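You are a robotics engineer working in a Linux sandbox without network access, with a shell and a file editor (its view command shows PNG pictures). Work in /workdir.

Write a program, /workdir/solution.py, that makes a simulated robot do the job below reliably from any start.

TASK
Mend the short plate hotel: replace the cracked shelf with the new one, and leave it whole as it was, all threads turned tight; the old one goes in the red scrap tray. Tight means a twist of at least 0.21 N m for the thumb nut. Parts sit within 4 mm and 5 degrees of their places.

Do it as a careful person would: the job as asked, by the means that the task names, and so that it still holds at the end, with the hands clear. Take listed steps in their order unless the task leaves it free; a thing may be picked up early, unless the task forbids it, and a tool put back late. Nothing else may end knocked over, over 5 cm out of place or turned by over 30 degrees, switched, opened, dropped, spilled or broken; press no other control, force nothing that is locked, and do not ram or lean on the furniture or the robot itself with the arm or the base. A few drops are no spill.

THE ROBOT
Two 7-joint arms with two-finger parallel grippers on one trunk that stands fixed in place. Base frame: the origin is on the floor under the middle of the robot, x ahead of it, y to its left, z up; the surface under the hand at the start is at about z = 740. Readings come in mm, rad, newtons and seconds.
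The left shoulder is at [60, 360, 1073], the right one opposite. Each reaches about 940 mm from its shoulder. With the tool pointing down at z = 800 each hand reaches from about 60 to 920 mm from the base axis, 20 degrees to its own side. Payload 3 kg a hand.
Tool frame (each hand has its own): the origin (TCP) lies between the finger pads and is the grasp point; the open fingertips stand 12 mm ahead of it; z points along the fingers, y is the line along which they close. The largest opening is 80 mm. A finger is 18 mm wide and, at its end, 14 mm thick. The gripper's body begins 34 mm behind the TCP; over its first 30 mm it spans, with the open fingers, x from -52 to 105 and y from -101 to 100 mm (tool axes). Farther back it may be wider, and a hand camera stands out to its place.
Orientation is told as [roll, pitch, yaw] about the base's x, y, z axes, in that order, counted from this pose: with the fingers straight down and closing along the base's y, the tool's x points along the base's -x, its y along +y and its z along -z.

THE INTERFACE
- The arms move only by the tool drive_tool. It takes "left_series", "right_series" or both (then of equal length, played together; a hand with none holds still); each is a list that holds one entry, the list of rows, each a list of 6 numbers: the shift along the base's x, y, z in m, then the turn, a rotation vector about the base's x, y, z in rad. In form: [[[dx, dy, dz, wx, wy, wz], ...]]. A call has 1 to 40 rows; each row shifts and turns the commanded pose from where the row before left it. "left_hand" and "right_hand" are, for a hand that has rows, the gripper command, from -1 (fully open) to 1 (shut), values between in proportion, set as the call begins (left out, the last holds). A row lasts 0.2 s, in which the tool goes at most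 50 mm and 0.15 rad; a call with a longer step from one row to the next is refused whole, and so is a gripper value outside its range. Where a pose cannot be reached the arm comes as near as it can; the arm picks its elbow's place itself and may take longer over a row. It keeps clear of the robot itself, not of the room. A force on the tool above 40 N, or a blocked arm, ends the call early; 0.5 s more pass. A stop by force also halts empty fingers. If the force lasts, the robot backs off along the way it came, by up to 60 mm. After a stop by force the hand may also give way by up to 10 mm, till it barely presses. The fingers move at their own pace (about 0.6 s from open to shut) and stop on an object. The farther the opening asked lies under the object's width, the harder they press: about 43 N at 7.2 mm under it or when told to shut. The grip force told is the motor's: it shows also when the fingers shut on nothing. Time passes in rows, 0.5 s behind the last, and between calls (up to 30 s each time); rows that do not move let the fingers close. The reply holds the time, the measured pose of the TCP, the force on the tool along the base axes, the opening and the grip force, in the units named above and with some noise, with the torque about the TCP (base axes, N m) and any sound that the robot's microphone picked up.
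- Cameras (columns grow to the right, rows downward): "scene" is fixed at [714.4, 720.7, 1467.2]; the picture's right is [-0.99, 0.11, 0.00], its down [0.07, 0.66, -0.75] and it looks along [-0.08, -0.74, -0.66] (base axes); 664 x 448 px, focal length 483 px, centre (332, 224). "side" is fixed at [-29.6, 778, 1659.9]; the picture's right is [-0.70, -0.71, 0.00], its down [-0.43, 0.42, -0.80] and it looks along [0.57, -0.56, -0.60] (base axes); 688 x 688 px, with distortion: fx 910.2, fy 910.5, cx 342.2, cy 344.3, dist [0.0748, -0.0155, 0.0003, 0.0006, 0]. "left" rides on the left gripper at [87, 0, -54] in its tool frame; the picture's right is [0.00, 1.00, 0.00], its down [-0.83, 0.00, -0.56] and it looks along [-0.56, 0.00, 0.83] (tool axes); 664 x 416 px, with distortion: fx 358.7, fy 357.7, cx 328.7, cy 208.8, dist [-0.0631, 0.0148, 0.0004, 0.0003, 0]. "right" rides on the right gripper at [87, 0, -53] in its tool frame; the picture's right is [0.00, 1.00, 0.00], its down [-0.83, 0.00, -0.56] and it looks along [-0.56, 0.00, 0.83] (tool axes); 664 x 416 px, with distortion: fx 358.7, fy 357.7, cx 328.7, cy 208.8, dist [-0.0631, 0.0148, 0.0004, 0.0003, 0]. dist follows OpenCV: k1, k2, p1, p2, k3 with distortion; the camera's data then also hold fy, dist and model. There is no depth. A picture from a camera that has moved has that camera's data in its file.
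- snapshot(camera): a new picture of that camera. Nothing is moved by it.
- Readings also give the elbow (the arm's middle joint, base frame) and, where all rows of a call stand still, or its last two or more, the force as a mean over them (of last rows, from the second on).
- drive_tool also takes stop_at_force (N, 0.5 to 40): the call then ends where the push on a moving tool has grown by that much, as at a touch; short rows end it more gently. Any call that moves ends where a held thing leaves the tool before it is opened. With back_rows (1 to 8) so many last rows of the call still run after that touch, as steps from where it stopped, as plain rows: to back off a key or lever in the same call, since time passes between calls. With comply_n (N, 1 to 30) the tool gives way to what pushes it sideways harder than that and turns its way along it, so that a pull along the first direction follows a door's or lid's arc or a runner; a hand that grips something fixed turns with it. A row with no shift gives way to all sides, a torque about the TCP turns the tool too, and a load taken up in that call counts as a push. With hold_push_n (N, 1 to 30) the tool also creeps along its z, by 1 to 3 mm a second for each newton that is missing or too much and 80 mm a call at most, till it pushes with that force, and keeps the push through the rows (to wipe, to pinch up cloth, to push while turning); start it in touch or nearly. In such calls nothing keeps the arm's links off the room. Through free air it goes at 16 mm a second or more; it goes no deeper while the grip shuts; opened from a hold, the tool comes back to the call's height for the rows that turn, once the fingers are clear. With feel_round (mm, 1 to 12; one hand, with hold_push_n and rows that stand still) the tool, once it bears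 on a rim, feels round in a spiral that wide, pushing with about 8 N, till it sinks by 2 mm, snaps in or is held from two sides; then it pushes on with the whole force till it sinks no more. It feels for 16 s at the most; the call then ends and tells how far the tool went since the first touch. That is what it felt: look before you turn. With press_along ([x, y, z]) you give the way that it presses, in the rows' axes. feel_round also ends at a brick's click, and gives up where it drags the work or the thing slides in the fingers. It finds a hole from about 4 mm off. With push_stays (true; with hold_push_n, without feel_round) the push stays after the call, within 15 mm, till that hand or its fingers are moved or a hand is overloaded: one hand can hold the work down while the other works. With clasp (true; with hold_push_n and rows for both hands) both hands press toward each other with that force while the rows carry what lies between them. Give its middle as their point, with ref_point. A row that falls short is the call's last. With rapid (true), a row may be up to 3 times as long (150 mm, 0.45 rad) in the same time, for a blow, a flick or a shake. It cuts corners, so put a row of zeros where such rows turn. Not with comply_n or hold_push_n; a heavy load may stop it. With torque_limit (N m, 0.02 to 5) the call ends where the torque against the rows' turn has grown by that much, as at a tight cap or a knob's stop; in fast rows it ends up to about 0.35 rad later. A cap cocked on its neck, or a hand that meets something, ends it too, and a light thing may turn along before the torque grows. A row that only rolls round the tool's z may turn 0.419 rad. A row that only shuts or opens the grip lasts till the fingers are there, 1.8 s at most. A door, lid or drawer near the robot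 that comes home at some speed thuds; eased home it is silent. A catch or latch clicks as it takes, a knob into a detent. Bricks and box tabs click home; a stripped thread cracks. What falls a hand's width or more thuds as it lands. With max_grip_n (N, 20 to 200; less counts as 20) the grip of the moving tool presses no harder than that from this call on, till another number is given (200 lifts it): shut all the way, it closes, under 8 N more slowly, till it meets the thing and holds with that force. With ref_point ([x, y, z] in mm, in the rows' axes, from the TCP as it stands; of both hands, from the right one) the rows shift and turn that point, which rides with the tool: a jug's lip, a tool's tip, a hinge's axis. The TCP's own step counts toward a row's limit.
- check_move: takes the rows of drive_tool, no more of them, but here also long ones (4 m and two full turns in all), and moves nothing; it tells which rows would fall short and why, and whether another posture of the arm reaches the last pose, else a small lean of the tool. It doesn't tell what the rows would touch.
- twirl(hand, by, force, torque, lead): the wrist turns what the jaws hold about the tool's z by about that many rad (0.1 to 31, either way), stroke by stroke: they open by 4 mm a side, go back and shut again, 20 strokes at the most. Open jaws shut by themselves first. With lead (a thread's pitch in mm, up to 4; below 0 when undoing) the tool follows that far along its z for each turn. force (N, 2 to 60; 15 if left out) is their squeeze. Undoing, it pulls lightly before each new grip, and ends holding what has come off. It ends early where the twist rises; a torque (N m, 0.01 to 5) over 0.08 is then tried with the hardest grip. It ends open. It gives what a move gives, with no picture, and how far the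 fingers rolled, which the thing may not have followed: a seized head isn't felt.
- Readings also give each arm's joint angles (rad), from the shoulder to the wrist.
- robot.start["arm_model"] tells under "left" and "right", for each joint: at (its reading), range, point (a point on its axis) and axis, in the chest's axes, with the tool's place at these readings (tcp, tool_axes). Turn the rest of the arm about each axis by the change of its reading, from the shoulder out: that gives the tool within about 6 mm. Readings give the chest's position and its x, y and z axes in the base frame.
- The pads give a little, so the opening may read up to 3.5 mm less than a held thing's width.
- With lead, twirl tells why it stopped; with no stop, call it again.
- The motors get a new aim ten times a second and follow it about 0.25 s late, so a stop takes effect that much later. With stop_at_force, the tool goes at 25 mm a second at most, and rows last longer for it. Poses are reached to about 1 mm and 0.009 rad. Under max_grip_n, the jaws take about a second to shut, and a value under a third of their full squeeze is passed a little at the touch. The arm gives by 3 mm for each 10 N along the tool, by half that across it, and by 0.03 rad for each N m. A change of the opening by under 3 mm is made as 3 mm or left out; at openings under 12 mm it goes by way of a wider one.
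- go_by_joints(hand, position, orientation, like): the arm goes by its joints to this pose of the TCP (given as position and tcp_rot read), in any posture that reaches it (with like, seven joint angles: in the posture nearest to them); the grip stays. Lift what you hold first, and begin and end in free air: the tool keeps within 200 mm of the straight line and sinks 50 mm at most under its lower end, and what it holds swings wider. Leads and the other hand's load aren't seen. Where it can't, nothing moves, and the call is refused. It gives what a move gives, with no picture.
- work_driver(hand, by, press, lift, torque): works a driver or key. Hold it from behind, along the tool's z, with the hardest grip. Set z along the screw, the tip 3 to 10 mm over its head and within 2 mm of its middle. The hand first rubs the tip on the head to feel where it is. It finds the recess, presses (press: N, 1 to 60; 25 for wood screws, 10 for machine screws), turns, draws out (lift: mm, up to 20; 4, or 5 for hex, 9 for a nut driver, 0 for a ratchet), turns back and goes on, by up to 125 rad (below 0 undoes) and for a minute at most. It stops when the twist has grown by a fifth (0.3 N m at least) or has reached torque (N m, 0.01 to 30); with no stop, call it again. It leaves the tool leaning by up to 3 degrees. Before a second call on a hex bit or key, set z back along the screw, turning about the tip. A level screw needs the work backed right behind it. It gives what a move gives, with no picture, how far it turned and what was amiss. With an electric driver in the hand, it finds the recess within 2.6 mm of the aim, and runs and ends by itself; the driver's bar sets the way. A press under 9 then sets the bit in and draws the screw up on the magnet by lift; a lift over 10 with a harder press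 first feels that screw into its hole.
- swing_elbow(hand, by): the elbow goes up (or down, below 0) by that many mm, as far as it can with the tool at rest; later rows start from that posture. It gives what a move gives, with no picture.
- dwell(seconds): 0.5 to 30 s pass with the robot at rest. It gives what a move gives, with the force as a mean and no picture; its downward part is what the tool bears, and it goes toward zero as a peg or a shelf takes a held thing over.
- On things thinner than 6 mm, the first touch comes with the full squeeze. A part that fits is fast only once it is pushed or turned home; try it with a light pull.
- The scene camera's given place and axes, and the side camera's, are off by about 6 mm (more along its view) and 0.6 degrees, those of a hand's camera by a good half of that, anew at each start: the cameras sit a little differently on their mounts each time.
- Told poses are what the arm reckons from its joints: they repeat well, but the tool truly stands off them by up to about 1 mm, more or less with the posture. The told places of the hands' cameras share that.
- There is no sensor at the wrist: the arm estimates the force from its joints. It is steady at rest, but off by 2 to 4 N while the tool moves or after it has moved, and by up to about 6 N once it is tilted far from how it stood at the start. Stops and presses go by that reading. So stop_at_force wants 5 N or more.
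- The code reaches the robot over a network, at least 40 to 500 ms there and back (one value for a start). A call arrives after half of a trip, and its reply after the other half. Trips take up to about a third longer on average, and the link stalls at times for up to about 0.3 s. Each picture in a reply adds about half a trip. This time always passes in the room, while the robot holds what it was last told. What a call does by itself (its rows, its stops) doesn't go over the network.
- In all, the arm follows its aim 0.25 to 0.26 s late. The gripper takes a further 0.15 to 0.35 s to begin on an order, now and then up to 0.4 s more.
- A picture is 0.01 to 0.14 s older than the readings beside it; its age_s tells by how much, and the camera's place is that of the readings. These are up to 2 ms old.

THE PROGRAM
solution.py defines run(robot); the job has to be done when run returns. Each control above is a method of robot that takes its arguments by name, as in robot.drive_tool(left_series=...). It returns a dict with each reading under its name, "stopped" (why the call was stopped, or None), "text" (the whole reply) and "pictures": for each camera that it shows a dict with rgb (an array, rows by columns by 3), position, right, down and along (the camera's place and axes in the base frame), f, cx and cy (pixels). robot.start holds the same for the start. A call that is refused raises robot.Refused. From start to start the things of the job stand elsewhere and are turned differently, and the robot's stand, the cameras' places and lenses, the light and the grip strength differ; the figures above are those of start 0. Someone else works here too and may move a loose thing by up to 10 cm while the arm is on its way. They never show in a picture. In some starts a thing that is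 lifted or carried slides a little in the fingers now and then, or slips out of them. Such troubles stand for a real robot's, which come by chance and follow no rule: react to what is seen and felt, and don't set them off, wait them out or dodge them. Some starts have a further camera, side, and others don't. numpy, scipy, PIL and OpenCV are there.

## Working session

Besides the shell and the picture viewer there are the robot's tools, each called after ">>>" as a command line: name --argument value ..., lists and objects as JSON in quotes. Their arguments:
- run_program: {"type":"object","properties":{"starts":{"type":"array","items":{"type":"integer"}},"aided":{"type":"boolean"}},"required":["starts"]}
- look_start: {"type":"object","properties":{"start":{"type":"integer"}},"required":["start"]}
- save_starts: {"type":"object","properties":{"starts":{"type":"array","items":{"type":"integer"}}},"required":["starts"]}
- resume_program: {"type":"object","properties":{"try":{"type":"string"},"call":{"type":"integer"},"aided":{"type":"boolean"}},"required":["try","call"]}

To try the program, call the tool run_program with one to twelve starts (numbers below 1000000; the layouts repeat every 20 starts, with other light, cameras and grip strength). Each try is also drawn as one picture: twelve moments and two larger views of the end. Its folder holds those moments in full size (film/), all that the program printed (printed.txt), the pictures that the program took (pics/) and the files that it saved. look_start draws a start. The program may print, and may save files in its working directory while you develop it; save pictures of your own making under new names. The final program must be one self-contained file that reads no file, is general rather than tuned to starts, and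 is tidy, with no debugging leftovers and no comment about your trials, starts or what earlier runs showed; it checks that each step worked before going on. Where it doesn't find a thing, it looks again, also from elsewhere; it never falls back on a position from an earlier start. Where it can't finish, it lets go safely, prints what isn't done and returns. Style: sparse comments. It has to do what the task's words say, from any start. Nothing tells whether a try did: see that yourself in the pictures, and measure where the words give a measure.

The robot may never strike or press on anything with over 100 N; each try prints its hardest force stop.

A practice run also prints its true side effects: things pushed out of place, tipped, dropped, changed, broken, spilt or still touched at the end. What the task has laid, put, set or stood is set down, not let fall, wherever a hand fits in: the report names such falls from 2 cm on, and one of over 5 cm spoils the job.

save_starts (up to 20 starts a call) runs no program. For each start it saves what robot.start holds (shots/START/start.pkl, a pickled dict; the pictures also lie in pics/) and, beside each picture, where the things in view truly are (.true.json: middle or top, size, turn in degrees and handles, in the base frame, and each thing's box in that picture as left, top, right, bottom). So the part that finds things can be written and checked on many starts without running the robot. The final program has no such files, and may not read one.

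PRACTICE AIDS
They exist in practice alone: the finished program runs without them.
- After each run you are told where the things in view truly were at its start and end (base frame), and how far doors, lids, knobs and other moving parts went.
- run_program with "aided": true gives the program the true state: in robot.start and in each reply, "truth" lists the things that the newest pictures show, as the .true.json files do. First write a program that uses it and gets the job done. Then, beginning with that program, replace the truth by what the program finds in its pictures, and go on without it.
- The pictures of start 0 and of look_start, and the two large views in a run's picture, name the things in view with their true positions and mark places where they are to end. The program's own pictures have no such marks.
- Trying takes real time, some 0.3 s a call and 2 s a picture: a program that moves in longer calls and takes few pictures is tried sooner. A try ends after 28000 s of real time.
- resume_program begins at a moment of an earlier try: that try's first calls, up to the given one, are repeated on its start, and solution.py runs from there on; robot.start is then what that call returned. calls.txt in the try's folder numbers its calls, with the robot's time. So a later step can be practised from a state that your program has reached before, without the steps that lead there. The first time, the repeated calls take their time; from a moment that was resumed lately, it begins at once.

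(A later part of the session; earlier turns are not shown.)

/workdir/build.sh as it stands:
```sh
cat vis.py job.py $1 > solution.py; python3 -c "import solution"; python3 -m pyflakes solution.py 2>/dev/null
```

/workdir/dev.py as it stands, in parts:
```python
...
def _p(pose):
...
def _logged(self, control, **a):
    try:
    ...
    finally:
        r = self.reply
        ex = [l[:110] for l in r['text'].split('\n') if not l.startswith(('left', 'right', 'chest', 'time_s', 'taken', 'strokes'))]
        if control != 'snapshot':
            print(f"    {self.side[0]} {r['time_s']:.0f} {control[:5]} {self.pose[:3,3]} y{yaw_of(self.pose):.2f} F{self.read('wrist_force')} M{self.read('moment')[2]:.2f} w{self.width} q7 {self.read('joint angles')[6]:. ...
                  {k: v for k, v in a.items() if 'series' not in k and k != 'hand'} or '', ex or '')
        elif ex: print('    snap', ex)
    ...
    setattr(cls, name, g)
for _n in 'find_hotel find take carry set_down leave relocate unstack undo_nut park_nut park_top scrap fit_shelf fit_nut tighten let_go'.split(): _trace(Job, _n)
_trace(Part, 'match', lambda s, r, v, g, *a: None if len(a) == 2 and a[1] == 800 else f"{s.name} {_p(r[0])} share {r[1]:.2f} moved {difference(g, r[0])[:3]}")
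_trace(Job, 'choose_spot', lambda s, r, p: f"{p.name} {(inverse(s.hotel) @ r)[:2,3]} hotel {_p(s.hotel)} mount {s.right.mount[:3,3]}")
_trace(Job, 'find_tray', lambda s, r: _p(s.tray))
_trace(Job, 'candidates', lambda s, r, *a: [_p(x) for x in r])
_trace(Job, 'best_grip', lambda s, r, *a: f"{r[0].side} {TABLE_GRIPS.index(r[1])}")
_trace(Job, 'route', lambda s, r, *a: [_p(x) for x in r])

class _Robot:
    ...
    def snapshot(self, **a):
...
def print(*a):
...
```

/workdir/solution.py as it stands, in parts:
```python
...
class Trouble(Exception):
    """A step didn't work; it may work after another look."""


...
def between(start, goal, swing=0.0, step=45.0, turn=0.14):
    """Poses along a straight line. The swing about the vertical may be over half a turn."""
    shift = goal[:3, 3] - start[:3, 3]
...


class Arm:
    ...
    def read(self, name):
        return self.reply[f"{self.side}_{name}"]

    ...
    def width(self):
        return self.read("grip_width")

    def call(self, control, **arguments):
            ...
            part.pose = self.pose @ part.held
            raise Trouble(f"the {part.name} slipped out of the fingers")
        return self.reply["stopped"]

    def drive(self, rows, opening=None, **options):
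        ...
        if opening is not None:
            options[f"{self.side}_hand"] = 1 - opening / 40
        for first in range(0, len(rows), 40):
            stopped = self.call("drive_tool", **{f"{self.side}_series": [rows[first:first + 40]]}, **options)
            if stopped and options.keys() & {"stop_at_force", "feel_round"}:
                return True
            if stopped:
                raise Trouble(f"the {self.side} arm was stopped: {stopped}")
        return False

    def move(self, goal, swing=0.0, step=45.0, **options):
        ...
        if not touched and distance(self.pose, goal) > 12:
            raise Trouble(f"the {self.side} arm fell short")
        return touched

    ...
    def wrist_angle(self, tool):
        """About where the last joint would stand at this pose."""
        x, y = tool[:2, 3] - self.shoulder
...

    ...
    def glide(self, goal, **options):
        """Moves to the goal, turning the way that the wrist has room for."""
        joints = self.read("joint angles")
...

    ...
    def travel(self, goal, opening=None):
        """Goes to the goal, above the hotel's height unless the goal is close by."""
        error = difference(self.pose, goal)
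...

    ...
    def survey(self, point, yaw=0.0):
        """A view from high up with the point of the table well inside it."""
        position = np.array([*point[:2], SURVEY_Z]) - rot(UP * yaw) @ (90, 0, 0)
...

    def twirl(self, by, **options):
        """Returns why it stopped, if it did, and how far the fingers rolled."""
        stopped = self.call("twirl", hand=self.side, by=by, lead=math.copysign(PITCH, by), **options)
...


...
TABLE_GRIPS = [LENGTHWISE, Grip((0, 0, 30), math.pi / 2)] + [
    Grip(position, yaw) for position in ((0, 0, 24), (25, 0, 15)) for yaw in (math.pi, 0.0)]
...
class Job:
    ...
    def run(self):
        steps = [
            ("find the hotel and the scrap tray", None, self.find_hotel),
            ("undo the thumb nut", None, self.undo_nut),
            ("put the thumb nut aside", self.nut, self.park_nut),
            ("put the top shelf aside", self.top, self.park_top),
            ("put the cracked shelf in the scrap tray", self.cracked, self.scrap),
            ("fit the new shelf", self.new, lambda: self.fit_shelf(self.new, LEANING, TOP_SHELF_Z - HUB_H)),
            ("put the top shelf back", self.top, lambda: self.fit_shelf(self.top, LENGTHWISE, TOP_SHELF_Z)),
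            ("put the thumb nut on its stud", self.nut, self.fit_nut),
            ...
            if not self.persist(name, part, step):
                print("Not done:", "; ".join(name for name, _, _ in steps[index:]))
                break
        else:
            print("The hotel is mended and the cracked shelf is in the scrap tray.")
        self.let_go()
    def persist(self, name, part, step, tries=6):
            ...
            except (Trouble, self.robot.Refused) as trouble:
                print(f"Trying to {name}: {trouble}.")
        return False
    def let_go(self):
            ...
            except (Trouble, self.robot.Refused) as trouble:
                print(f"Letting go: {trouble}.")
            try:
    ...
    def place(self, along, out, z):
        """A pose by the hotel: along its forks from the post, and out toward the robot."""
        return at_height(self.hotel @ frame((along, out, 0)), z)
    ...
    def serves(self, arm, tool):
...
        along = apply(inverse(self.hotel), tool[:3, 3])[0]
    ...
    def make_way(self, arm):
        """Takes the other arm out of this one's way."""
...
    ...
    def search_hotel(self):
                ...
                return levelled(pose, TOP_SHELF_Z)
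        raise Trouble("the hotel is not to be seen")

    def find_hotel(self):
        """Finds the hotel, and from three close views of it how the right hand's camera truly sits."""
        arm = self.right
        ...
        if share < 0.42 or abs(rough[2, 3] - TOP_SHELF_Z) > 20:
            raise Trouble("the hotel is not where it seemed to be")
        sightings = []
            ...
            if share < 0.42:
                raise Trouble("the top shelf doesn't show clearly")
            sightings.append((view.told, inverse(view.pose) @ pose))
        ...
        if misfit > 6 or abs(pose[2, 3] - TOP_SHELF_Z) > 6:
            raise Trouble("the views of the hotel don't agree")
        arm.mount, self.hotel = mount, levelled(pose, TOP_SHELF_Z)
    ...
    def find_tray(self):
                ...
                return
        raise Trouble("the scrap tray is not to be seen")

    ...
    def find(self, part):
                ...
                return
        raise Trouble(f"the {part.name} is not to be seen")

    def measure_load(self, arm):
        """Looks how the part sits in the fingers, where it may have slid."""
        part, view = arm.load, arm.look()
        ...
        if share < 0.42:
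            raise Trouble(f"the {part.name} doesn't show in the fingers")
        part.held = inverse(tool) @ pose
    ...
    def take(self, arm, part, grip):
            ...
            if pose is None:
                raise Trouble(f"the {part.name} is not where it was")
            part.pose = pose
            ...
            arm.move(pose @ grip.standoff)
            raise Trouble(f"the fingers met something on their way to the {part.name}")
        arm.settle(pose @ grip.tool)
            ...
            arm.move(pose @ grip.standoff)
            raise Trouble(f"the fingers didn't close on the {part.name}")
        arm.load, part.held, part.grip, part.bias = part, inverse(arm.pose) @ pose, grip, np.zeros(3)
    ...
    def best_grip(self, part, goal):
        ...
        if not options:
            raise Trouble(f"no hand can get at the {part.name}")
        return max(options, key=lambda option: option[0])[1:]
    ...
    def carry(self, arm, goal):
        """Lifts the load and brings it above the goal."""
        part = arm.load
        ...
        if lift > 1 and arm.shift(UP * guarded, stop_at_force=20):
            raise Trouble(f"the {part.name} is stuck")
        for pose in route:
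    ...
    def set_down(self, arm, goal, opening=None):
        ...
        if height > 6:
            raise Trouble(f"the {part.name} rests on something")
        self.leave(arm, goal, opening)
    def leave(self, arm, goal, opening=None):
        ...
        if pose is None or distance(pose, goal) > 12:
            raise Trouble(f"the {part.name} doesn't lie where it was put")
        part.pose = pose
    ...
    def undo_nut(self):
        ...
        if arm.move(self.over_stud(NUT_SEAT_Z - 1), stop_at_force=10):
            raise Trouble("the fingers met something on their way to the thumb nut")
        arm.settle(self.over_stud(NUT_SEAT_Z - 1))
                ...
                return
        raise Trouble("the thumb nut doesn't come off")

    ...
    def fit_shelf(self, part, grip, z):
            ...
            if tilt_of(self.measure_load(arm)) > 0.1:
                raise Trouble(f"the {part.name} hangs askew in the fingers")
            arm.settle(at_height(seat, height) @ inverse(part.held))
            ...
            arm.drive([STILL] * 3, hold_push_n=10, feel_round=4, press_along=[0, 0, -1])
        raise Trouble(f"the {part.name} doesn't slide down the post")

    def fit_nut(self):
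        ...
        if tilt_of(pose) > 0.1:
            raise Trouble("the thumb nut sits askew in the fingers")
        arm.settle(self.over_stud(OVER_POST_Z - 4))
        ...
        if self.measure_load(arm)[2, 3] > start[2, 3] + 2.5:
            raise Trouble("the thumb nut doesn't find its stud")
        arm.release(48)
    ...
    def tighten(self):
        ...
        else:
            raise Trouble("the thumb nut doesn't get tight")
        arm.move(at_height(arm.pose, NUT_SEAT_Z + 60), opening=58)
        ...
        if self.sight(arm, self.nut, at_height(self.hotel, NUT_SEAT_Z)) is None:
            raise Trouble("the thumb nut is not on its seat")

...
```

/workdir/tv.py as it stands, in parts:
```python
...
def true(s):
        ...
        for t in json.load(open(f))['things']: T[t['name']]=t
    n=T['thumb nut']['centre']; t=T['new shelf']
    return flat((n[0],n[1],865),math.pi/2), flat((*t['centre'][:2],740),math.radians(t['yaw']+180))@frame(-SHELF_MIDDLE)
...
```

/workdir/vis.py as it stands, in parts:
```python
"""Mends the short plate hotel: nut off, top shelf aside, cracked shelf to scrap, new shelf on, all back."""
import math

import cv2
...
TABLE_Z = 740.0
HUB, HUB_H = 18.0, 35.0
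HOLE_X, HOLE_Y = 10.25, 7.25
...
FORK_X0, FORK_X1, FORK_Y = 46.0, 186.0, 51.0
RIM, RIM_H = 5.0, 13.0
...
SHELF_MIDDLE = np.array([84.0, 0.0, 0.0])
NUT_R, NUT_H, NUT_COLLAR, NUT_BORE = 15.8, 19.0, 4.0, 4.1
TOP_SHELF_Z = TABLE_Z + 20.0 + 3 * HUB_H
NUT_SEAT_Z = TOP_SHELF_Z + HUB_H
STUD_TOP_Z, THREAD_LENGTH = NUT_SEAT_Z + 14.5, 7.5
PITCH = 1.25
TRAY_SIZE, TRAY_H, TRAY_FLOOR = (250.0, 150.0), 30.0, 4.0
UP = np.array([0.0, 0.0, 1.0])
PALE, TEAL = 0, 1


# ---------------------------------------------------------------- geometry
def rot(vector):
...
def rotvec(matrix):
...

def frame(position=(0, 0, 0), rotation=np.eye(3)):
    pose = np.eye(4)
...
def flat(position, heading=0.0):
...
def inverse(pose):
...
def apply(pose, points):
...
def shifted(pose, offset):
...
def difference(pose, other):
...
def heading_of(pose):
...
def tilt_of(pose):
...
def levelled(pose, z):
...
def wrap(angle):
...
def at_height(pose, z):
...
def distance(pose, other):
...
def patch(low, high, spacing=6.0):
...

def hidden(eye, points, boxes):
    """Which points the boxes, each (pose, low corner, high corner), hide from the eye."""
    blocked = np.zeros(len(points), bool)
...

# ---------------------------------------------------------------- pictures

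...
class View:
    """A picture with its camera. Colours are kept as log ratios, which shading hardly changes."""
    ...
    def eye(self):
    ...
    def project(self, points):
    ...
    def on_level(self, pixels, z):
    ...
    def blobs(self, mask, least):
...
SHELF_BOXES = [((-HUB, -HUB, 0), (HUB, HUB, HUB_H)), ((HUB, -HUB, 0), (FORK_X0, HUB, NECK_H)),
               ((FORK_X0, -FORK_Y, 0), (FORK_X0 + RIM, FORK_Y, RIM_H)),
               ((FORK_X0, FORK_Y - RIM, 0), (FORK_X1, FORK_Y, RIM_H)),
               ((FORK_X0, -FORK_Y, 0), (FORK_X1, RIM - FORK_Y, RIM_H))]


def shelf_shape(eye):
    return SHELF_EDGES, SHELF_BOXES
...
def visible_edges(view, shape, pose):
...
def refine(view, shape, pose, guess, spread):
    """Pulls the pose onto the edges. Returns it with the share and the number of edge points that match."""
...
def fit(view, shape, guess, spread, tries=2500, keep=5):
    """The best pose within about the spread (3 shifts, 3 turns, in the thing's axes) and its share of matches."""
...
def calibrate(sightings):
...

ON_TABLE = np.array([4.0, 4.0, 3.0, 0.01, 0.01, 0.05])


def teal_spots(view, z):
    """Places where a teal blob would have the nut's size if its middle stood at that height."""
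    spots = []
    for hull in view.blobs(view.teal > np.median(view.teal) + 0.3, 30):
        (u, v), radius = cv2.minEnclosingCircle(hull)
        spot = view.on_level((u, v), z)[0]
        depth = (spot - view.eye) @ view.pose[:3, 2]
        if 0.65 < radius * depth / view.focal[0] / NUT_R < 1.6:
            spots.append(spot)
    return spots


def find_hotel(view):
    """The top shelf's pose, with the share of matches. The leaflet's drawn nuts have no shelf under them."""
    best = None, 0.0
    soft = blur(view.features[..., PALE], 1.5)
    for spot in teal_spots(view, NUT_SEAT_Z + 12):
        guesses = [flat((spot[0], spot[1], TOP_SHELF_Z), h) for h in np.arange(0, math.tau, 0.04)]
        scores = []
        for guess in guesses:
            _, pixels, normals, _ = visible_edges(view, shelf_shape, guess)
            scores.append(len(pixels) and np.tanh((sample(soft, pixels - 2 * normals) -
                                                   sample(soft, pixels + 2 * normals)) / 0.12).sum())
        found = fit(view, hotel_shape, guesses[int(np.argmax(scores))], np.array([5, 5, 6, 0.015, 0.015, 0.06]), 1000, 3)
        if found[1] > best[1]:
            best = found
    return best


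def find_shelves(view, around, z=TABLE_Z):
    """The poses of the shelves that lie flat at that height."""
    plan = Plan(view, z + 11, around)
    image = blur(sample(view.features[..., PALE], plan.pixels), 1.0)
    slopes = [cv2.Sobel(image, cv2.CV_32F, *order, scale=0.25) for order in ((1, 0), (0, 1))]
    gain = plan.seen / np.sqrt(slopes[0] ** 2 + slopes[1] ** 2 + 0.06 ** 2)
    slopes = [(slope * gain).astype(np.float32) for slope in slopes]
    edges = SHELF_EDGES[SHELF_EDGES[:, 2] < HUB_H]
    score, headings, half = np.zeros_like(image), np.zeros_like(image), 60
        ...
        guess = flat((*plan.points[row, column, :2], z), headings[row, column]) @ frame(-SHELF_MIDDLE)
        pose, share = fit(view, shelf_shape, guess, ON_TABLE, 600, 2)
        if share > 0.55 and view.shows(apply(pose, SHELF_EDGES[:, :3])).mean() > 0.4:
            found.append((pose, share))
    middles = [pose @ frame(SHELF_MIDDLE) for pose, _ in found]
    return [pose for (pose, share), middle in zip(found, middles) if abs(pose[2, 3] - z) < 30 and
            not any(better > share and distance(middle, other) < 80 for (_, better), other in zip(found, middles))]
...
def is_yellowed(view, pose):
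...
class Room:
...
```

```bash
cd /workdir; cp job.py old/job_v1.py; cp vis.py old/vis_v1.py; python3 - <<'E'
s=open('vis.py').read()
def rep(a,b):
    global s
    assert s.count(a)==1,(a,s.count(a))
    s=s.replace(a,b)
rep("import math\n","import itertools\nimport math\n")
rep("NUT_R, NUT_H, NUT_COLLAR, NUT_BORE = 15.8, 19.0, 4.0, 4.1\n","NUT_R, NUT_H, NUT_BORE, COLLAR_R, COLLAR_H = 15.8, 19.0, 4.1, 10.5, 4.0\nKNOB_HALF = (NUT_H - COLLAR_H) / 2\n")
s=s.replace("NUT_COLLAR","COLLAR_H")
rep("PALE, TEAL = 0, 1\n","PALE, TEAL = 0, 1\nUPRIGHT, ON_SIDE, ON_HEAD = range(3)\n")
rep('''def hidden(eye, points, boxes):''','''def skin(boxes, spacing):
    """Points all over the faces of the boxes, each (low corner, high corner)."""
    points = []
    for low, high in boxes:
        grid = np.array(list(itertools.product(*(np.linspace(a, b, int((b - a) / spacing) + 2)
                                                 for a, b in zip(low, high)))))
        points.append(grid[(np.isclose(grid, low) | np.isclose(grid, high)).any(1)])
    return np.vstack(points)


def clearance(points, boxes):
    """How near the points come to the boxes, each (pose, low corner, high corner)."""
    least = math.inf
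    for pose, low, high in boxes:
        local = apply(inverse(pose), points)
        least = min(least, np.square(local - np.clip(local, low, high)).sum(1).min())
    return math.sqrt(least)


def hidden(eye, points, boxes):''')
rep('''"""Which points the boxes, each (pose, low corner, high corner), hide from the eye."""''','''"""Which points the boxes hide from the eye."""''')
rep('''def shelf_shape(eye):''','''SHELF_BULK = SHELF_BOXES[:2] + [((FORK_X0, -FORK_Y, 0), (FORK_X1, FORK_Y, RIM_H))]
NUT_BULK = [((-NUT_R, -NUT_R, 0), (NUT_R, NUT_R, NUT_H))]


def shelf_shape(eye):''')
rep('''               ((FORK_X0, -FORK_Y, 0), (FORK_X1, RIM - FORK_Y, RIM_H))]


SHELF_BULK''','''               ((FORK_X0, -FORK_Y, 0), (FORK_X1, RIM - FORK_Y, RIM_H))]
SHELF_BULK''')
a=s.index("ON_TABLE = np.array"); b=s.index("def find_hotel(view)")
s=s[:a]+'''ON_TABLE = np.array([4.0, 4.0, 3.0, 0.01, 0.01, 0.05])
PROPPED = np.array([10.0, 10.0, 12.0, 0.22, 0.14, 0.07])


def teal_mask(view):
    return view.teal > np.median(view.teal) + 0.3


def teal_spots(view, z, leeway=1.6):
    """Places where a teal blob would have the nut's size if its middle stood at that height."""
    spots = []
    for hull in view.blobs(teal_mask(view), 30):
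        moments = cv2.moments(hull)
        spot = view.on_level(np.array([moments["m10"], moments["m01"]]) / moments["m00"], z)[0]
        depth = (spot - view.eye) @ view.pose[:3, 2]
        if 1 / leeway < cv2.minEnclosingCircle(hull)[1] * depth / view.focal[0] / NUT_R / 1.1 < leeway:
            spots.append(spot)
    return spots


def knob_overlap(view, seen, middle, axis):
    """How well the teal that was seen fits a nut with its knob's middle there and its top along the axis."""
    across = np.linalg.svd(axis[None])[2][1:]
    angles = np.linspace(0, math.tau, 32, endpoint=False)
    ring = np.c_[np.cos(angles), np.sin(angles)] @ across
    facing = (view.eye - middle) @ axis
    solids = [(NUT_R, (-KNOB_HALF, KNOB_HALF), 1)]
    if facing < -KNOB_HALF:
        solids.append((COLLAR_R, (-KNOB_HALF, -KNOB_HALF - COLLAR_H), 0))
    drawn = np.zeros(seen.shape, np.uint8)
    for radius, ends, teal in solids:
        pixels = view.project(np.vstack([middle + ring * radius + axis * end for end in ends]))
        cv2.fillConvexPoly(drawn, cv2.convexHull(np.rint(pixels * 16).astype(np.int32)), teal, shift=4)
    u, v = np.maximum(view.project(middle).astype(int) - 45, 0)
    drawn, seen = drawn[v:v + 90, u:u + 90] > 0, seen[v:v + 90, u:u + 90]
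    return (drawn & seen).sum() / max((drawn | seen).sum(), 1)


def find_nut(first, second):
    """From two views: how the nut lies, and a level pose under it with x toward its top. Else None."""
    lies = [(UPRIGHT, UP, NUT_H - KNOB_HALF), (ON_HEAD, -UP, KNOB_HALF)]
    lies += [(ON_SIDE, rot(UP * heading)[:, 0], NUT_R) for heading in np.arange(0, math.tau, 0.1)]
    masks = [teal_mask(first), teal_mask(second)]
    best = 0.5, None
    for a, b in itertools.product(*(teal_spots(view, TABLE_Z + 60, 2.2) for view in (first, second))):
        rays = np.array([a - first.eye, second.eye - b]).T
        s, t = np.linalg.lstsq(rays, second.eye - first.eye, rcond=None)[0]
        ends = first.eye + s * rays[:, 0], second.eye - t * rays[:, 1]
        middle = np.mean(ends, 0)
        if np.linalg.norm(ends[0] - ends[1]) > 10 or not TABLE_Z - 5 < middle[2] < STUD_TOP_Z + 25:
            continue
        for lie, axis, height in lies:
            score = np.mean([knob_overlap(*seen, axis) for seen in zip((first, second), masks, ends)])
            if score > best[0]:
                best = score, (lie, flat(middle - UP * height, math.atan2(axis[1], axis[0])))
    return best[1]


'''+s[b:]
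rep('''"""The poses of the shelves that lie flat at that height."""''','''"""The poses of the shelves that lie at that height, flat or propped up on something."""''')
rep('''        pose, share = fit(view, shelf_shape, guess, ON_TABLE, 600, 2)
''','''        pose, share = fit(view, shelf_shape, guess, ON_TABLE, 600, 2)
        if share < 0.7:
            propped = fit(view, shelf_shape, shifted(guess, UP * 14), PROPPED, 30000, 12)
            pose, share = propped if propped[1] > share + 0.08 else (pose, share)
''')
rep("if abs(pose[2, 3] - z) < 30 and","if -25 < pose[2, 3] - z < 50 and")
open('vis.py','w').write(s)
E
cat > job.py <<'E'


# ---------------------------------------------------------------- arms

DOWN = np.diag([-1.0, 1.0, -1.0])
SHOULDER_X, SHOULDER_Y, REACH = 60.0, 360.0, 810.0
CRUISE_Z, SURVEY_Z = STUD_TOP_Z + 60, TABLE_Z + 330
STILL = [0.0] * 6
HAND_SKIN = skin([((-52, -101, -115), (40, 101, -34)), ((40, -30, -85), (108, 30, -34)),
                  ((-58, -58, -220), (58, 58, -115))], 13)


class Trouble(Exception):
    """A step didn't work; it may work after another look."""


def hand_pose(position, yaw=0.0, lean=0.0):
    return frame(position, rot(UP * yaw) @ rot([0, lean, 0]) @ DOWN)


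def yaw_of(tool):
    return math.atan2(-tool[0, 1], tool[1, 1])


def finger_boxes(opening):
    steps = [(10.5, 0.5, 15, -14, 12), (11, 6, 24, -22, -6), (12, 10, 36, -36, -16)]
    return [((-x, min(inner, outer), back), (x, max(inner, outer), front))
            for x, *sides, back, front in steps for sign in (-1, 1)
            for inner, outer in [sign * (opening / 2 + np.array(sides))]]


def hand_skin(opening):
    return np.vstack([HAND_SKIN, skin(finger_boxes(opening), 7)])


def between(start, goal, swing=0.0, step=45.0, turn=0.14):
    """Poses along a straight line. The swing about the vertical may be over half a turn."""
    shift = goal[:3, 3] - start[:3, 3]
    rest = rotvec(goal[:3, :3] @ start[:3, :3].T @ rot(-UP * swing))
    count = int(max(np.linalg.norm(shift) / step, (abs(swing) + np.linalg.norm(rest)) / turn)) + 1
    return [frame(start[:3, 3] + shift * t, rot(rest * t) @ rot(UP * swing * t) @ start[:3, :3])
            for t in np.linspace(0, 1, count + 1)]


class Arm:
    def __init__(self, robot, side):
        self.robot, self.side = robot, side
        self.sign = 1 if side == "left" else -1
        self.shoulder = np.array([SHOULDER_X, self.sign * SHOULDER_Y])
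        self.reply = robot.start
        self.mount = np.eye(4)
        self.load = None

    def read(self, name):
        return self.reply[f"{self.side}_{name}"]

    @property
    def pose(self):
        return frame(self.read("position"), Rotation.from_euler("xyz", self.read("tcp_rot")).as_matrix() @ DOWN)

    @property
    def width(self):
        return self.read("grip_width")

    def call(self, control, **arguments):
        self.reply = getattr(self.robot, control)(**arguments)
        stopped, part = self.reply["stopped"] or "", self.load
        if part:
            part.pose = self.pose @ part.held
            if "left the tool" in stopped or self.width < part.grip.width - 8:
                self.load = None
                raise Trouble(f"the {part.name} slipped out of the fingers")
        return stopped

    def drive(self, rows, opening=None, may_stop=False, **options):
        """Plays the rows. Returns whether a stop that was allowed for ended them."""
        if opening is not None:
            options[f"{self.side}_hand"] = 1 - opening / 40
        for first in range(0, len(rows), 40):
            stopped = self.call("drive_tool", **{f"{self.side}_series": [rows[first:first + 40]]}, **options)
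            if stopped and (may_stop or "stop_at_force" in options):
                return True
            if stopped:
                raise Trouble(f"the {self.side} arm was stopped")
        return False

    def move(self, goal, swing=0.0, step=45.0, **options):
        poses = between(self.pose, goal, swing, step)
        rows = [[*map(float, (b[:3, 3] - a[:3, 3]) / 1000), *map(float, rotvec(b[:3, :3] @ a[:3, :3].T))]
                for a, b in zip(poses, poses[1:])]
        touched = self.drive(rows + [STILL], **options)
        if not touched and distance(self.pose, goal) > 12:
            raise Trouble(f"the {self.side} arm fell short")
        return touched

    def shift(self, offset, **options):
        return self.move(shifted(self.pose, offset), **options)

    def settle(self, goal, within=0.7):
        for _ in range(4):
            error = difference(self.pose, goal)
            if np.linalg.norm(error[:3]) < within and np.linalg.norm(error[3:]) < 0.009 * within:
                break
            self.move(goal, step=15.0)

    def wrist_angle(self, tool):
        """About where the last joint would stand at this pose."""
        x, y = tool[:2, 3] - self.shoulder
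        return wrap(self.sign * (yaw_of(tool) - math.atan2(y, x)) + 0.6) - 0.6

    def easy_yaw(self, tool):
        x, y = tool[:2, 3] - self.shoulder
        return math.atan2(y, x) + self.sign * self.wrist_angle(tool)

    def reaches(self, tool):
        wrist = apply(tool, (0, 0, -100))
        return 205 < np.linalg.norm(wrist[:2] - self.shoulder) < REACH

    def glide(self, goal, **options):
        """Moves to the goal, turning the way that the wrist has room for."""
        joints = self.read("joint angles")
        rough = self.sign * (joints[6] - joints[0] - joints[2])
        self.move(goal, self.easy_yaw(goal) - rough - wrap(yaw_of(self.pose) - rough), **options)

    def rise(self):
        if self.pose[2, 3] < CRUISE_Z - 5:
            self.move(at_height(self.pose, CRUISE_Z))

    def travel(self, goal, opening=None):
        """Goes to the goal, above the hotel's height unless the goal is close by."""
        if np.linalg.norm((goal - self.pose)[:2, 3]) > 15 or np.linalg.norm(difference(self.pose, goal)[3:]) > 0.15:
            self.rise()
            self.glide(at_height(goal, max(goal[2, 3], CRUISE_Z)), opening=opening)
        if distance(self.pose, goal) > 4 or opening is not None and abs(self.width - opening) > 3:
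            self.move(goal, opening=opening)

    def grip(self, opening):
        """A jolt may halt the fingers, so the order is given twice."""
        for rows in (1, 2):
            self.drive([STILL] * rows, opening=opening, may_stop=True)

    def release(self, opening):
        self.load = None
        self.grip(opening)

    def look(self):
        boxes = [(self.pose, *box) for box in finger_boxes(self.width)]
        return View(self.robot.snapshot(camera=self.side)["pictures"][self.side], self.mount, boxes)

    def survey(self, point, z=SURVEY_Z):
        """A view from high up with the point of the table well inside it."""
        way = np.array(point[:2]) - (90, 0) - self.shoulder
        position = self.shoulder + way * np.clip(np.linalg.norm(way), 280, 720) / np.linalg.norm(way)
        self.travel(hand_pose((*position, z)), opening=80)
        return self.look()

    def twirl(self, by, **options):
        """Returns why it stopped, if it did, and how far the fingers rolled."""
        stopped = self.call("twirl", hand=self.side, by=by, lead=math.copysign(PITCH, by), **options)
        return stopped, abs(self.reply.get("fingers rolled", 0.0))


# ---------------------------------------------------------------- parts and grips

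class Grip:
    """The tool's pose on a part, where it comes from, how wide the fingers open, and how little it is liked."""

    def __init__(self, position, yaw, width, lean=0.0, play=22.0, cost=0.0, standoff=(0, 0, 45)):
        self.yaw, self.lean, self.width, self.opening = yaw, lean, width, width + play
        self.tool = hand_pose(position, yaw, lean)
        self.standoff = shifted(self.tool, standoff)
        self.cost = cost + (play < 20)


def grips(holds, leans, cost):
    return [Grip(position, yaw, width, lean, play, extra + cost(yaw, lean))
            for position, yaws, width, extra in holds for yaw in yaws for lean in leans for play in (22, 10)]


ALONG, ACROSS = (-math.pi / 2, math.pi / 2), (math.pi, 0.0)
FULL_LEAN = 0.75
NUT_GRIP = Grip((0, 0, 15), ALONG[0], 31, play=27)
LENGTHWISE = Grip((0, 0, 30), ALONG[0], 36)
# Leaning back, the hand clears the post, which stands far out of the lower shelves.
LEANING = Grip((0, 0, 22), math.pi, 36, FULL_LEAN, 34, standoff=(-30, 0, 38))
SHELF_GRIPS = grips([((0, 0, 30), ALONG, 36, 0), ((0, 0, 25), ACROSS, 36, 0.3), ((25, 0, 16), ACROSS, 36, 1.5),
                     ((95, 37.5, 14.5), ACROSS, 27, 4), ((95, -37.5, 14.5), ACROSS, 27, 4)],
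                    (0, 0.35, -0.3), lambda yaw, lean: 4 * abs(lean))


def tips_over(lie, yaw, lean):
    """Whether leaning the hand fully back from this grip turns the nut a quarter on toward upright."""
    return lean < -0.3 if lie == ON_HEAD else lie == ON_SIDE and yaw == math.pi and lean <= 0


def nut_grips(lie):
    holds = [((0, 0, 16), np.arange(0, math.tau, math.pi / 8), 31, 0)]
    if lie == ON_SIDE:
        holds = [((0, 0, 18), ACROSS, 31, 0), ((-2, 0, 19), ALONG, 19, 1)]
    return grips(holds, (0, -0.2, -0.4, 0.4, FULL_LEAN), lambda yaw, lean: abs(lean) + 3 * (not tips_over(lie, yaw, lean)))


NEAR, IN_HAND = np.array([5, 5, 4, 0.015, 0.015, 0.05]), np.array([2.5, 2.5, 2.5, 0.03, 0.03, 0.03])


class Part:
    """A part, and where it may be parked: a ground to keep free, the best place and the bounds, by the hotel."""

    def __init__(self, name, shape, bulk, ground, liked, low, high):
        self.name, self.shape, self.bulk = name, shape, bulk
        self.ground, self.liked, self.places = ground, np.array([*liked, 0]), patch(low, high, 12)
        self.pose = self.spot = self.grip = self.held = None
        self.lie, self.bias, self.failed = UPRIGHT, np.zeros(3), []

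    def match(self, view, guess, spread, tries=2500):
        """The part's pose near the guess and the share of its edges that match; a hub in view has to match too."""
        if self.shape is nut_shape:
            spread = spread * (1, 1, 1, 1, 1, 0.01)
        pose, share = fit(view, self.shape, guess, spread, tries)
        if self.shape is shelf_shape and len(visible_edges(view, hub_shape, pose)[0]) > 40:
            share = min(share, 1.3 * refine(view, hub_shape, pose, pose, IN_HAND / 8)[1])
        return pose, share


# ---------------------------------------------------------------- the job

SHELF_PATCH = np.vstack([patch((-HUB, -HUB), (FORK_X0, HUB), 9), patch((FORK_X0, -FORK_Y), (FORK_X1, FORK_Y), 9)])
CARRY_Z, OVER_POST_Z = TABLE_Z + 55, STUD_TOP_Z + 12
MIDDLE_SHELF_Z, NUT_START_Z = TOP_SHELF_Z - HUB_H, NUT_SEAT_Z + THREAD_LENGTH
# In the hotel's frame: the side wall beyond the tray, and the line behind which the leaflet may stand.
WALL_ALONG, LEAFLET_OUT = -420.0, -115.0
TIGHT = 0.26


class Job:
    def __init__(self, robot):
        self.robot = robot
        self.left, self.right = Arm(robot, "left"), Arm(robot, "right")
        self.fixed_cameras = [name for name in ("scene", "side") if name in robot.start["pictures"]]
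        self.hotel = self.tray = None
        self.seats = {}
        by_hotel = np.vstack([SHELF_PATCH, patch((-80, -95), (-30, 95), 12)]), (-10, 180), (-60, 175), (20, 260)
        self.nut = Part("thumb nut", nut_shape, NUT_BULK, patch((-45, -20), (45, 20)), (-290, 125), (-300, 110), (60, 280))
        self.top = Part("top shelf", shelf_shape, SHELF_BULK, SHELF_PATCH, (-280, 245), (-296, 140), (-250, 265))
        self.cracked = Part("cracked shelf", shelf_shape, SHELF_BULK, *by_hotel)
        self.new = Part("new shelf", shelf_shape, SHELF_BULK, *by_hotel)
        self.shelves = [self.top, self.cracked, self.new]

    def run(self):
        steps = [
            ("find the hotel and the scrap tray", None, self.find_hotel),
            ("take the thumb nut off", self.nut, self.remove_nut),
            ("put the top shelf aside", self.top, self.remove_top),
            ("put the cracked shelf in the scrap tray", self.cracked, self.scrap),
            ("fit the new shelf", self.new, lambda: self.fit_shelf(self.new, LEANING, MIDDLE_SHELF_Z)),
            ("put the top shelf back", self.top, lambda: self.fit_shelf(self.top, LENGTHWISE, TOP_SHELF_Z)),
            ("screw the thumb nut on tight", self.nut, self.refit_nut),
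            ("see that the cracked shelf is still in the tray", self.cracked, self.check_scrap),
        ]
        for index, (name, part, step) in enumerate(steps):
            if not self.persist(name, part, step):
                print("Not done:", "; ".join(name for name, _, _ in steps[index:]))
                break
        else:
            print("The hotel is mended and the cracked shelf is in the scrap tray.")
        self.let_go()

    def persist(self, name, part, step, tries=8):
        for attempt in range(tries):
            try:
                if attempt:
                    self.let_go()
                if attempt and part:
                    self.find(part)
                step()
                return True
            except (Trouble, self.robot.Refused) as trouble:
                print(f"Trying to {name}: {trouble}.")
        return False

    def let_go(self):
        """Sets down whatever is held, at its spot or else where it is, and takes both hands up."""
        def park(arm):
            if arm.load:
                arm.shift(UP * 8, stop_at_force=20)
                arm.grip(0)
                self.bring(arm, arm.load.spot)

        def open_up(arm):
            if arm.load:
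                arm.move(at_height(arm.pose, TABLE_Z + 14), stop_at_force=6)
                arm.release(arm.load.grip.opening)
            elif arm.width < 40 and arm.pose[2, 3] < CRUISE_Z - 30:
                arm.grip(46)

        for arm, action in itertools.product((self.left, self.right), (park, open_up, Arm.rise)):
            try:
                action(arm)
            except (Trouble, self.robot.Refused) as trouble:
                print(f"Letting go: {trouble}.")

    # ------------------------------------------------------------ places

    def place(self, along, out, z):
        """A pose by the hotel: along its forks from the post, and out toward the robot."""
        return at_height(self.hotel @ frame((along, out, 0)), z)

    def by_hotel(self, pose):
        return apply(inverse(self.hotel), pose[:3, 3])[:2]

    def on_post(self, part):
        return (part.pose is not None and np.linalg.norm(self.by_hotel(part.pose)) < 8
                and part.pose[2, 3] > CARRY_Z and part.lie == UPRIGHT)

    def is_parked(self, part):
        if part.spot is None or part.lie != UPRIGHT or tilt_of(part.pose) > 0.01:
            return False
        turn = 0 if part is self.nut else wrap(heading_of(part.pose) - heading_of(part.spot))
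        return distance(part.pose, part.spot) < 15 and abs(turn) < 0.15

    def is_scrapped(self):
        corners = apply(inverse(self.tray) @ self.cracked.pose, SHELF_PATCH)
        return (np.abs(corners).max(0) < (*np.divide(TRAY_SIZE, 2), 10)).all()

    def obstacles(self, but):
        """The hotel, the wall, the tray's sides and the other parts, as boxes."""
        table = self.place(0, 0, TABLE_Z)
        half = np.divide(TRAY_SIZE, 2)
        boxes = [(table, (-30, -FORK_Y, 0), (FORK_X1, FORK_Y, 8)),
                 (table, (-HOLE_X, -HOLE_Y, 0), (HOLE_X, HOLE_Y, STUD_TOP_Z - TABLE_Z)),
                 (table, (2 * WALL_ALONG, -999, 0), (WALL_ALONG, 999, 999))]
        boxes += [(table, low, np.add(high, UP * (MIDDLE_SHELF_Z - HUB_H - TABLE_Z))) for low, high in SHELF_BULK]
        for turn, (x, y) in zip(np.arange(4) * math.pi / 2, (half, half[::-1]) * 2):
            boxes.append((self.tray @ flat((0, 0, -TRAY_FLOOR), turn), (x - 4, -y, 0), (x, y, TRAY_H)))
        return boxes + [(part.pose, *box) for part in (self.nut, *self.shelves)
                        if part is not but and part.pose is not None for box in part.bulk]

    def serves(self, arm, tool):
        """Whether the arm reaches there and stays clear of the other, waiting one."""
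        along = self.by_hotel(tool)[0]
        return arm.reaches(tool) and (along < 220 if arm is self.right else along > -80)

    def make_way(self, arm):
        """Takes the other arm out of this one's way."""
        other, spot = (self.left, (560, 130)) if arm is self.right else (self.right, (-230, 20))
        waiting = self.place(*spot, SURVEY_Z) @ hand_pose((0, 0, 0), ALONG[0])
        if distance(other.pose, waiting) > 20:
            other.travel(waiting)

    def choose_spot(self, part, like=None):
        """Looks for bare table to put the part on."""
        like = like or part
        self.make_way(self.right)
        view = self.right.survey(self.place(-70, 190, 0)[:3, 3])
        own = [] if self.on_post(part) else [apply(part.pose, skin(part.bulk, 30))]
        room = Room(view, self.hotel[:3, 3], own)

        def cost(place):
            return 2000 * room.clutter(apply(self.hotel, like.ground + place)) + np.linalg.norm(place - like.liked)

        part.spot = self.place(*min([like.liked, *like.places], key=cost)[:2], TABLE_Z)
        return part.spot

    # ------------------------------------------------------------ looking

    def fixed_views(self):
        return [View(self.robot.snapshot(camera=name)["pictures"][name]) for name in self.fixed_cameras]

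    def search_hotel(self):
        def views():
            yield self.right.look()
            yield from self.fixed_views()
            yield self.left.look()
            for point in ((700, -150), (520, -150), (700, -350)):
                yield self.right.survey(point)

        for view in views():
            pose, share = find_hotel(view)
            if share > 0.42:
                return levelled(pose, TOP_SHELF_Z)
        raise Trouble("the hotel is not to be seen")

    def find_hotel(self):
        """Finds the hotel, and from three close views of it how the right hand's camera truly sits."""
        arm = self.right
        self.hotel = self.search_hotel()
        self.make_way(arm)
        rough, share = find_hotel(arm.survey(self.hotel[:3, 3] + (60, 0, 0)))
        if share < 0.42 or abs(rough[2, 3] - TOP_SHELF_Z) > 20:
            raise Trouble("the hotel is not where it seemed to be")
        sightings = []
        for tool in (hand_pose((0, 0, 100), ALONG[0]), hand_pose((0, 0, 100), -0.1),
                     hand_pose((-35, 0, 85), math.pi, FULL_LEAN)):
            arm.glide(levelled(rough, TOP_SHELF_Z) @ tool)
            view = arm.look()
            pose, share = fit(view, hotel_shape, rough, np.array([7, 7, 6, 0.015, 0.015, 0.02]), 6000)
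            if share < 0.42:
                raise Trouble("the top shelf doesn't show clearly")
            sightings.append((view.told, inverse(view.pose) @ pose))
        mount, pose, misfit = calibrate(sightings)
        if misfit > 6 or abs(pose[2, 3] - TOP_SHELF_Z) > 6:
            raise Trouble("the views of the hotel don't agree")
        arm.mount, self.hotel = mount, levelled(pose, TOP_SHELF_Z)
        for part, z in ((self.nut, NUT_SEAT_Z), (self.top, TOP_SHELF_Z), (self.cracked, MIDDLE_SHELF_Z)):
            part.pose = at_height(self.hotel, z)
        self.find_tray()

    def find_tray(self):
        self.make_way(self.right)
        for along, out in ((-200, -20), (-200, 90), (-120, 0), (-280, 0)):
            tray = find_tray(self.right.survey(self.place(along, out, 0)[:3, 3]))
            if tray is not None:
                turned = abs(wrap(heading_of(tray) - heading_of(self.hotel))) > math.pi / 2
                self.tray = tray @ flat((0, 0, 0), math.pi * turned)
                return
        raise Trouble("the scrap tray is not to be seen")

    def sight(self, arm, part, guess):
        """The part's pose in a close view, None if it isn't there. A level guess gives the height."""
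        view, level = arm.look(), tilt_of(guess) < 0.01
        for spread, tries in ((NEAR, 2500), (NEAR * (3, 3, 1, 1, 1, 3), 12000)):
            pose, share = part.match(view, guess, spread * np.r_[1, 1, np.full(3, 1 if level else 2.5), 1], tries)
            if share > 0.5 and not level:
                return pose
            if share > 0.5 and abs(pose[2, 3] - guess[2, 3]) < 12 and tilt_of(pose) < 0.09:
                return levelled(pose, guess[2, 3])
        return None

    def resting(self, pose):
        """The pose, laid exactly on the table or the tray's floor if it is that near."""
        in_tray = (np.abs(apply(inverse(self.tray), pose[:3, 3])[:2]) < np.divide(TRAY_SIZE, 2)).all()
        floor = TABLE_Z + TRAY_FLOOR * in_tray
        return levelled(pose, floor) if tilt_of(pose) < 0.05 and pose[2, 3] < floor + 11 else pose

    def last_seen(self, part):
        """The middle of where the part was; for the new shelf at first, the table beyond the forks."""
        if part.pose is None:
            return self.place(330, 20, TABLE_Z)
        return part.pose @ frame(SHELF_MIDDLE * (part is not self.nut))

    def candidates(self, view, part):
        """Poses off the post that may be the part's, the nearest first. Like shelves are told apart by place."""
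        near = self.last_seen(part)
        if part is self.nut:
            return sorted(map(frame, teal_spots(view, TABLE_Z + 12)), key=lambda pose: distance(pose, near))
        rival = {self.top: self.new, self.new: self.top}.get(part)
        levels = [TABLE_Z] + [MIDDLE_SHELF_Z - 10] * int(abs(self.by_hotel(near)[1]) < 2 * FORK_Y)
        found = []
        for pose in itertools.chain(*(find_shelves(view, near[:3, 3], z) for z in levels)):
            middle = pose @ frame(SHELF_MIDDLE)
            stacked = np.linalg.norm(self.by_hotel(pose)) < 14
            taken = rival and not self.on_post(rival) and distance(middle, self.last_seen(rival)) < distance(middle, near) / 2
            if is_yellowed(view, pose) == (part is self.cracked) and not stacked and not taken:
                found.append((distance(middle, near), self.resting(pose)))
        return [pose for _, pose in sorted(found, key=lambda item: item[0])]

    def find_on_post(self, part):
        """A shelf that was let go on the post may be seated, or stuck higher up."""
        self.make_way(self.right)
        self.right.travel(self.place(0, 0, CRUISE_Z + 20) @ hand_pose((0, 0, 0), ALONG[0]), opening=80)
        seat = TOP_SHELF_Z if part is self.top else MIDDLE_SHELF_Z
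        view = self.right.look()
        found = [part.match(view, at_height(self.hotel, z), NEAR) for z in np.arange(seat, STUD_TOP_Z, 9)]
        pose, share = max(found, key=lambda item: item[1])
        if share < 0.5 or np.linalg.norm(self.by_hotel(pose)) > 8 or pose[2, 3] < seat - 8:
            return False
        part.pose = levelled(pose, seat if pose[2, 3] < seat + 5 else pose[2, 3])
        return True

    def find_near(self, part, hint):
        arm = self.left if self.by_hotel(hint)[0] > 180 else self.right
        self.make_way(arm)
        if part is not self.nut:
            poses = self.candidates(arm.survey(hint[:3, 3]), part)
            part.pose = poses[0] if poses else part.pose
            return bool(poses)
        z = np.clip(hint[2, 3] + 160, CRUISE_Z, SURVEY_Z)
        found = find_nut(*(arm.survey(hint[:3, 3] + offset, z) for offset in ((0, -45, 0), (90, 45, 0))))
        if found:
            part.lie, pose = found
            part.pose = self.resting(pose if part.lie == ON_SIDE else flat(pose[:3, 3], heading_of(self.hotel)))
        return bool(found)

    def find(self, part):
        """Looks where the part was, then where the other cameras see its like, then all over the table."""
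        near = self.last_seen(part)

        def hints():
            yield near
            for view in self.fixed_views():
                for pose in self.candidates(view, part)[:2]:
                    if np.abs(self.by_hotel(pose) - (80, 50)).max() < 520:
                        yield pose @ frame(SHELF_MIDDLE * (part is not self.nut))
            yield from (self.place(along, out, TABLE_Z) for along in (0, -230, 230, 420) for out in (200, 0))

        by_post = part in self.shelves and part.pose is not None and np.linalg.norm(self.by_hotel(part.pose)) < 40
        if not (by_post and self.find_on_post(part) or any(self.find_near(part, hint) for hint in hints())):
            raise Trouble(f"the {part.name} is not to be seen")

    def measure_load(self, arm):
        """Looks how the part sits in the fingers, where it may have slid."""
        part, view = arm.load, arm.look()
        tool = shifted(arm.pose, part.bias)
        pose, share = part.match(view, tool @ part.held, IN_HAND)
        if share < 0.5:
            slides = [frame((0, 0, down), rot([0, turn, 0])) for down in (0, 6, 12) for turn in np.arange(-0.5, 0.55, 0.1)]
            found = [part.match(view, tool @ slide @ part.held, IN_HAND, 800) for slide in slides]
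            pose, share = max([(pose, share), *found], key=lambda item: item[1])
        if share < 0.4:
            raise Trouble(f"the {part.name} doesn't show in the fingers")
        part.held = inverse(tool) @ pose
        part.pose = arm.pose @ part.held
        return part.pose

    # ------------------------------------------------------------ planning

    def aim(self, part, grip, goal):
        """The round nut may be put down at any heading: the hand takes the one it has room for."""
        return goal @ flat((0, 0, 0), math.pi - grip.yaw) if part is self.nut else goal

    def best_grip(self, part, goal):
        """The arm and grip that leave the wrist and the hand room at both ends; None if there is none."""
        boxes, best = self.obstacles(part), (math.inf, None)
        for grip in sorted(nut_grips(part.lie) if part is self.nut else SHELF_GRIPS, key=lambda grip: grip.cost):
            if grip.cost > best[0]:
                break
            ends = [part.pose @ grip.tool, self.aim(part, grip, goal) @ grip.tool]
            points = np.vstack([apply(shifted(tool, UP * rise), hand_skin(opening))
                                for tool, opening in zip(ends, (grip.opening, grip.width + 10))
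                                for rise in (0, 30, 70, 120)])
            gap = clearance(points, boxes)
            if gap < 2.5 or points[:, 2].min() < TABLE_Z + 0.3:
                continue
            beyond = max(LEAFLET_OUT - apply(inverse(self.hotel), points)[:, 1].min(), 0)
            for arm in (self.right, self.left):
                wrist = min(min(1.9 - angle, angle + 3.3) for angle in map(arm.wrist_angle, ends))
                cost = (grip.cost + 3 * max(1 - gap / 15, 0) + 2 * max(1 - wrist / 0.4, 0) + beyond / 60 +
                        2 * part.failed.count((arm, grip.yaw, grip.lean)))
                if wrist > 0 and cost < best[0] and all(self.serves(arm, tool) for tool in ends):
                    best = cost, (arm, grip)
        return best[1]

    def routes(self, start, goal, z):
        """Ways from above the start to above the goal, by a lane in front of the hotel at that height."""
        first, last = (levelled(pose, max(z, OVER_POST_Z if pose[2, 3] > CARRY_Z - 15 else pose[2, 3] + 20))
                       for pose in (start, goal))
        (a0, o0), (a1, o1) = self.by_hotel(first), self.by_hotel(last)
        yield [first, at_height(last, first[2, 3]), last]
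        for lane, d0, d1 in itertools.product((o0, o1, 120, 150, 185, 220), (0, -70, 70), (0, -70, 45)):
            enter, leave = self.place(a0 + d0, lane, z)[:3, 3], self.place(a1 + d1, lane, z)[:3, 3]
            enter, turned, leave = frame(enter, first[:3, :3]), frame(enter, last[:3, :3]), frame(leave, last[:3, :3])
            way = [at_height(enter, first[2, 3]), enter, turned, leave, at_height(leave, last[2, 3])]
            yield [first, *way, last]
            if abs(wrap(heading_of(first) - heading_of(last))) > 0.2:
                yield [first, *way[:2], *way[3:], last]

    def route(self, arm, start, goal):
        """The clear way for the load that is short, low and mostly over bare table."""
        part = arm.load
        boxes, tool, load = self.obstacles(part), inverse(part.held), skin(part.bulk, 14)
        body = np.vstack([hand_skin(part.grip.width), apply(part.held, load)])
        shadow = load[load[:, 2] == 0]

        def steps(route):
            tools = [pose @ tool for pose in route]
            return [pose for p, q in zip(tools, tools[1:])
                    for pose in between(p, q, arm.easy_yaw(q) - arm.easy_yaw(p), 20.0, 0.12)]

        def cost(route):
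            total = 0.0
            for p, q in zip(route, route[1:]):
                middle = levelled(between(p, q, step=math.inf, turn=math.inf)[0], TABLE_Z + 4)
                middle[:2, 3] = (p + q)[:2, 3] / 2
                over = clearance(apply(middle, shadow), boxes) < 10
                total += distance(p, q) * (1 + over + ((p + q)[2, 3] / 2 - TABLE_Z) / 60)
            return total

        heights = (TABLE_Z + 20, CARRY_Z) if part is self.nut else (CARRY_Z,)
        for route in sorted((route for z in heights for route in self.routes(start, goal, z)), key=cost):
            poses = steps(route)
            ends = [clearance(apply(pose, body), boxes) - 1.5 for pose in (poses[0], poses[-1])]
            if all(self.serves(arm, pose) and clearance(apply(pose, body), boxes) >
                   max(min(14, ends[0] + distance(pose, poses[0]) / 20, ends[1] + distance(pose, poses[-1]) / 20), 2)
                   for pose in poses[len(poses) // 2:] + poses[:len(poses) // 2]):
                return route
        return [levelled(start, OVER_POST_Z), levelled(goal, OVER_POST_Z)]

    # ------------------------------------------------------------ handling

    def take(self, arm, part, grip):
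        """Grips the part where a close look shows it. Returns its pose as seen in the fingers."""
        self.make_way(arm)
        part.failed.append((arm, grip.yaw, grip.lean))
        arm.travel(part.pose @ grip.standoff, opening=grip.opening)
        if part.lie == UPRIGHT:
            guess, seen = part.pose, self.sight(arm, part, part.pose)
            part.pose = guess if seen is None else seen
            if seen is None or distance(seen, guess) > 15:
                part.failed.pop()
                raise Trouble(f"the {part.name} is not where it was")
        pose = part.pose
        arm.move(pose @ grip.standoff)
        if arm.move(pose @ grip.tool, stop_at_force=10) and distance(arm.pose, pose @ grip.tool) > 4:
            arm.move(pose @ grip.standoff)
            raise Trouble(f"the fingers met something on their way to the {part.name}")
        arm.settle(pose @ grip.tool, 1.2)
        arm.grip(0)
        if abs(arm.width - grip.width) > 3.5:
            arm.release(grip.opening)
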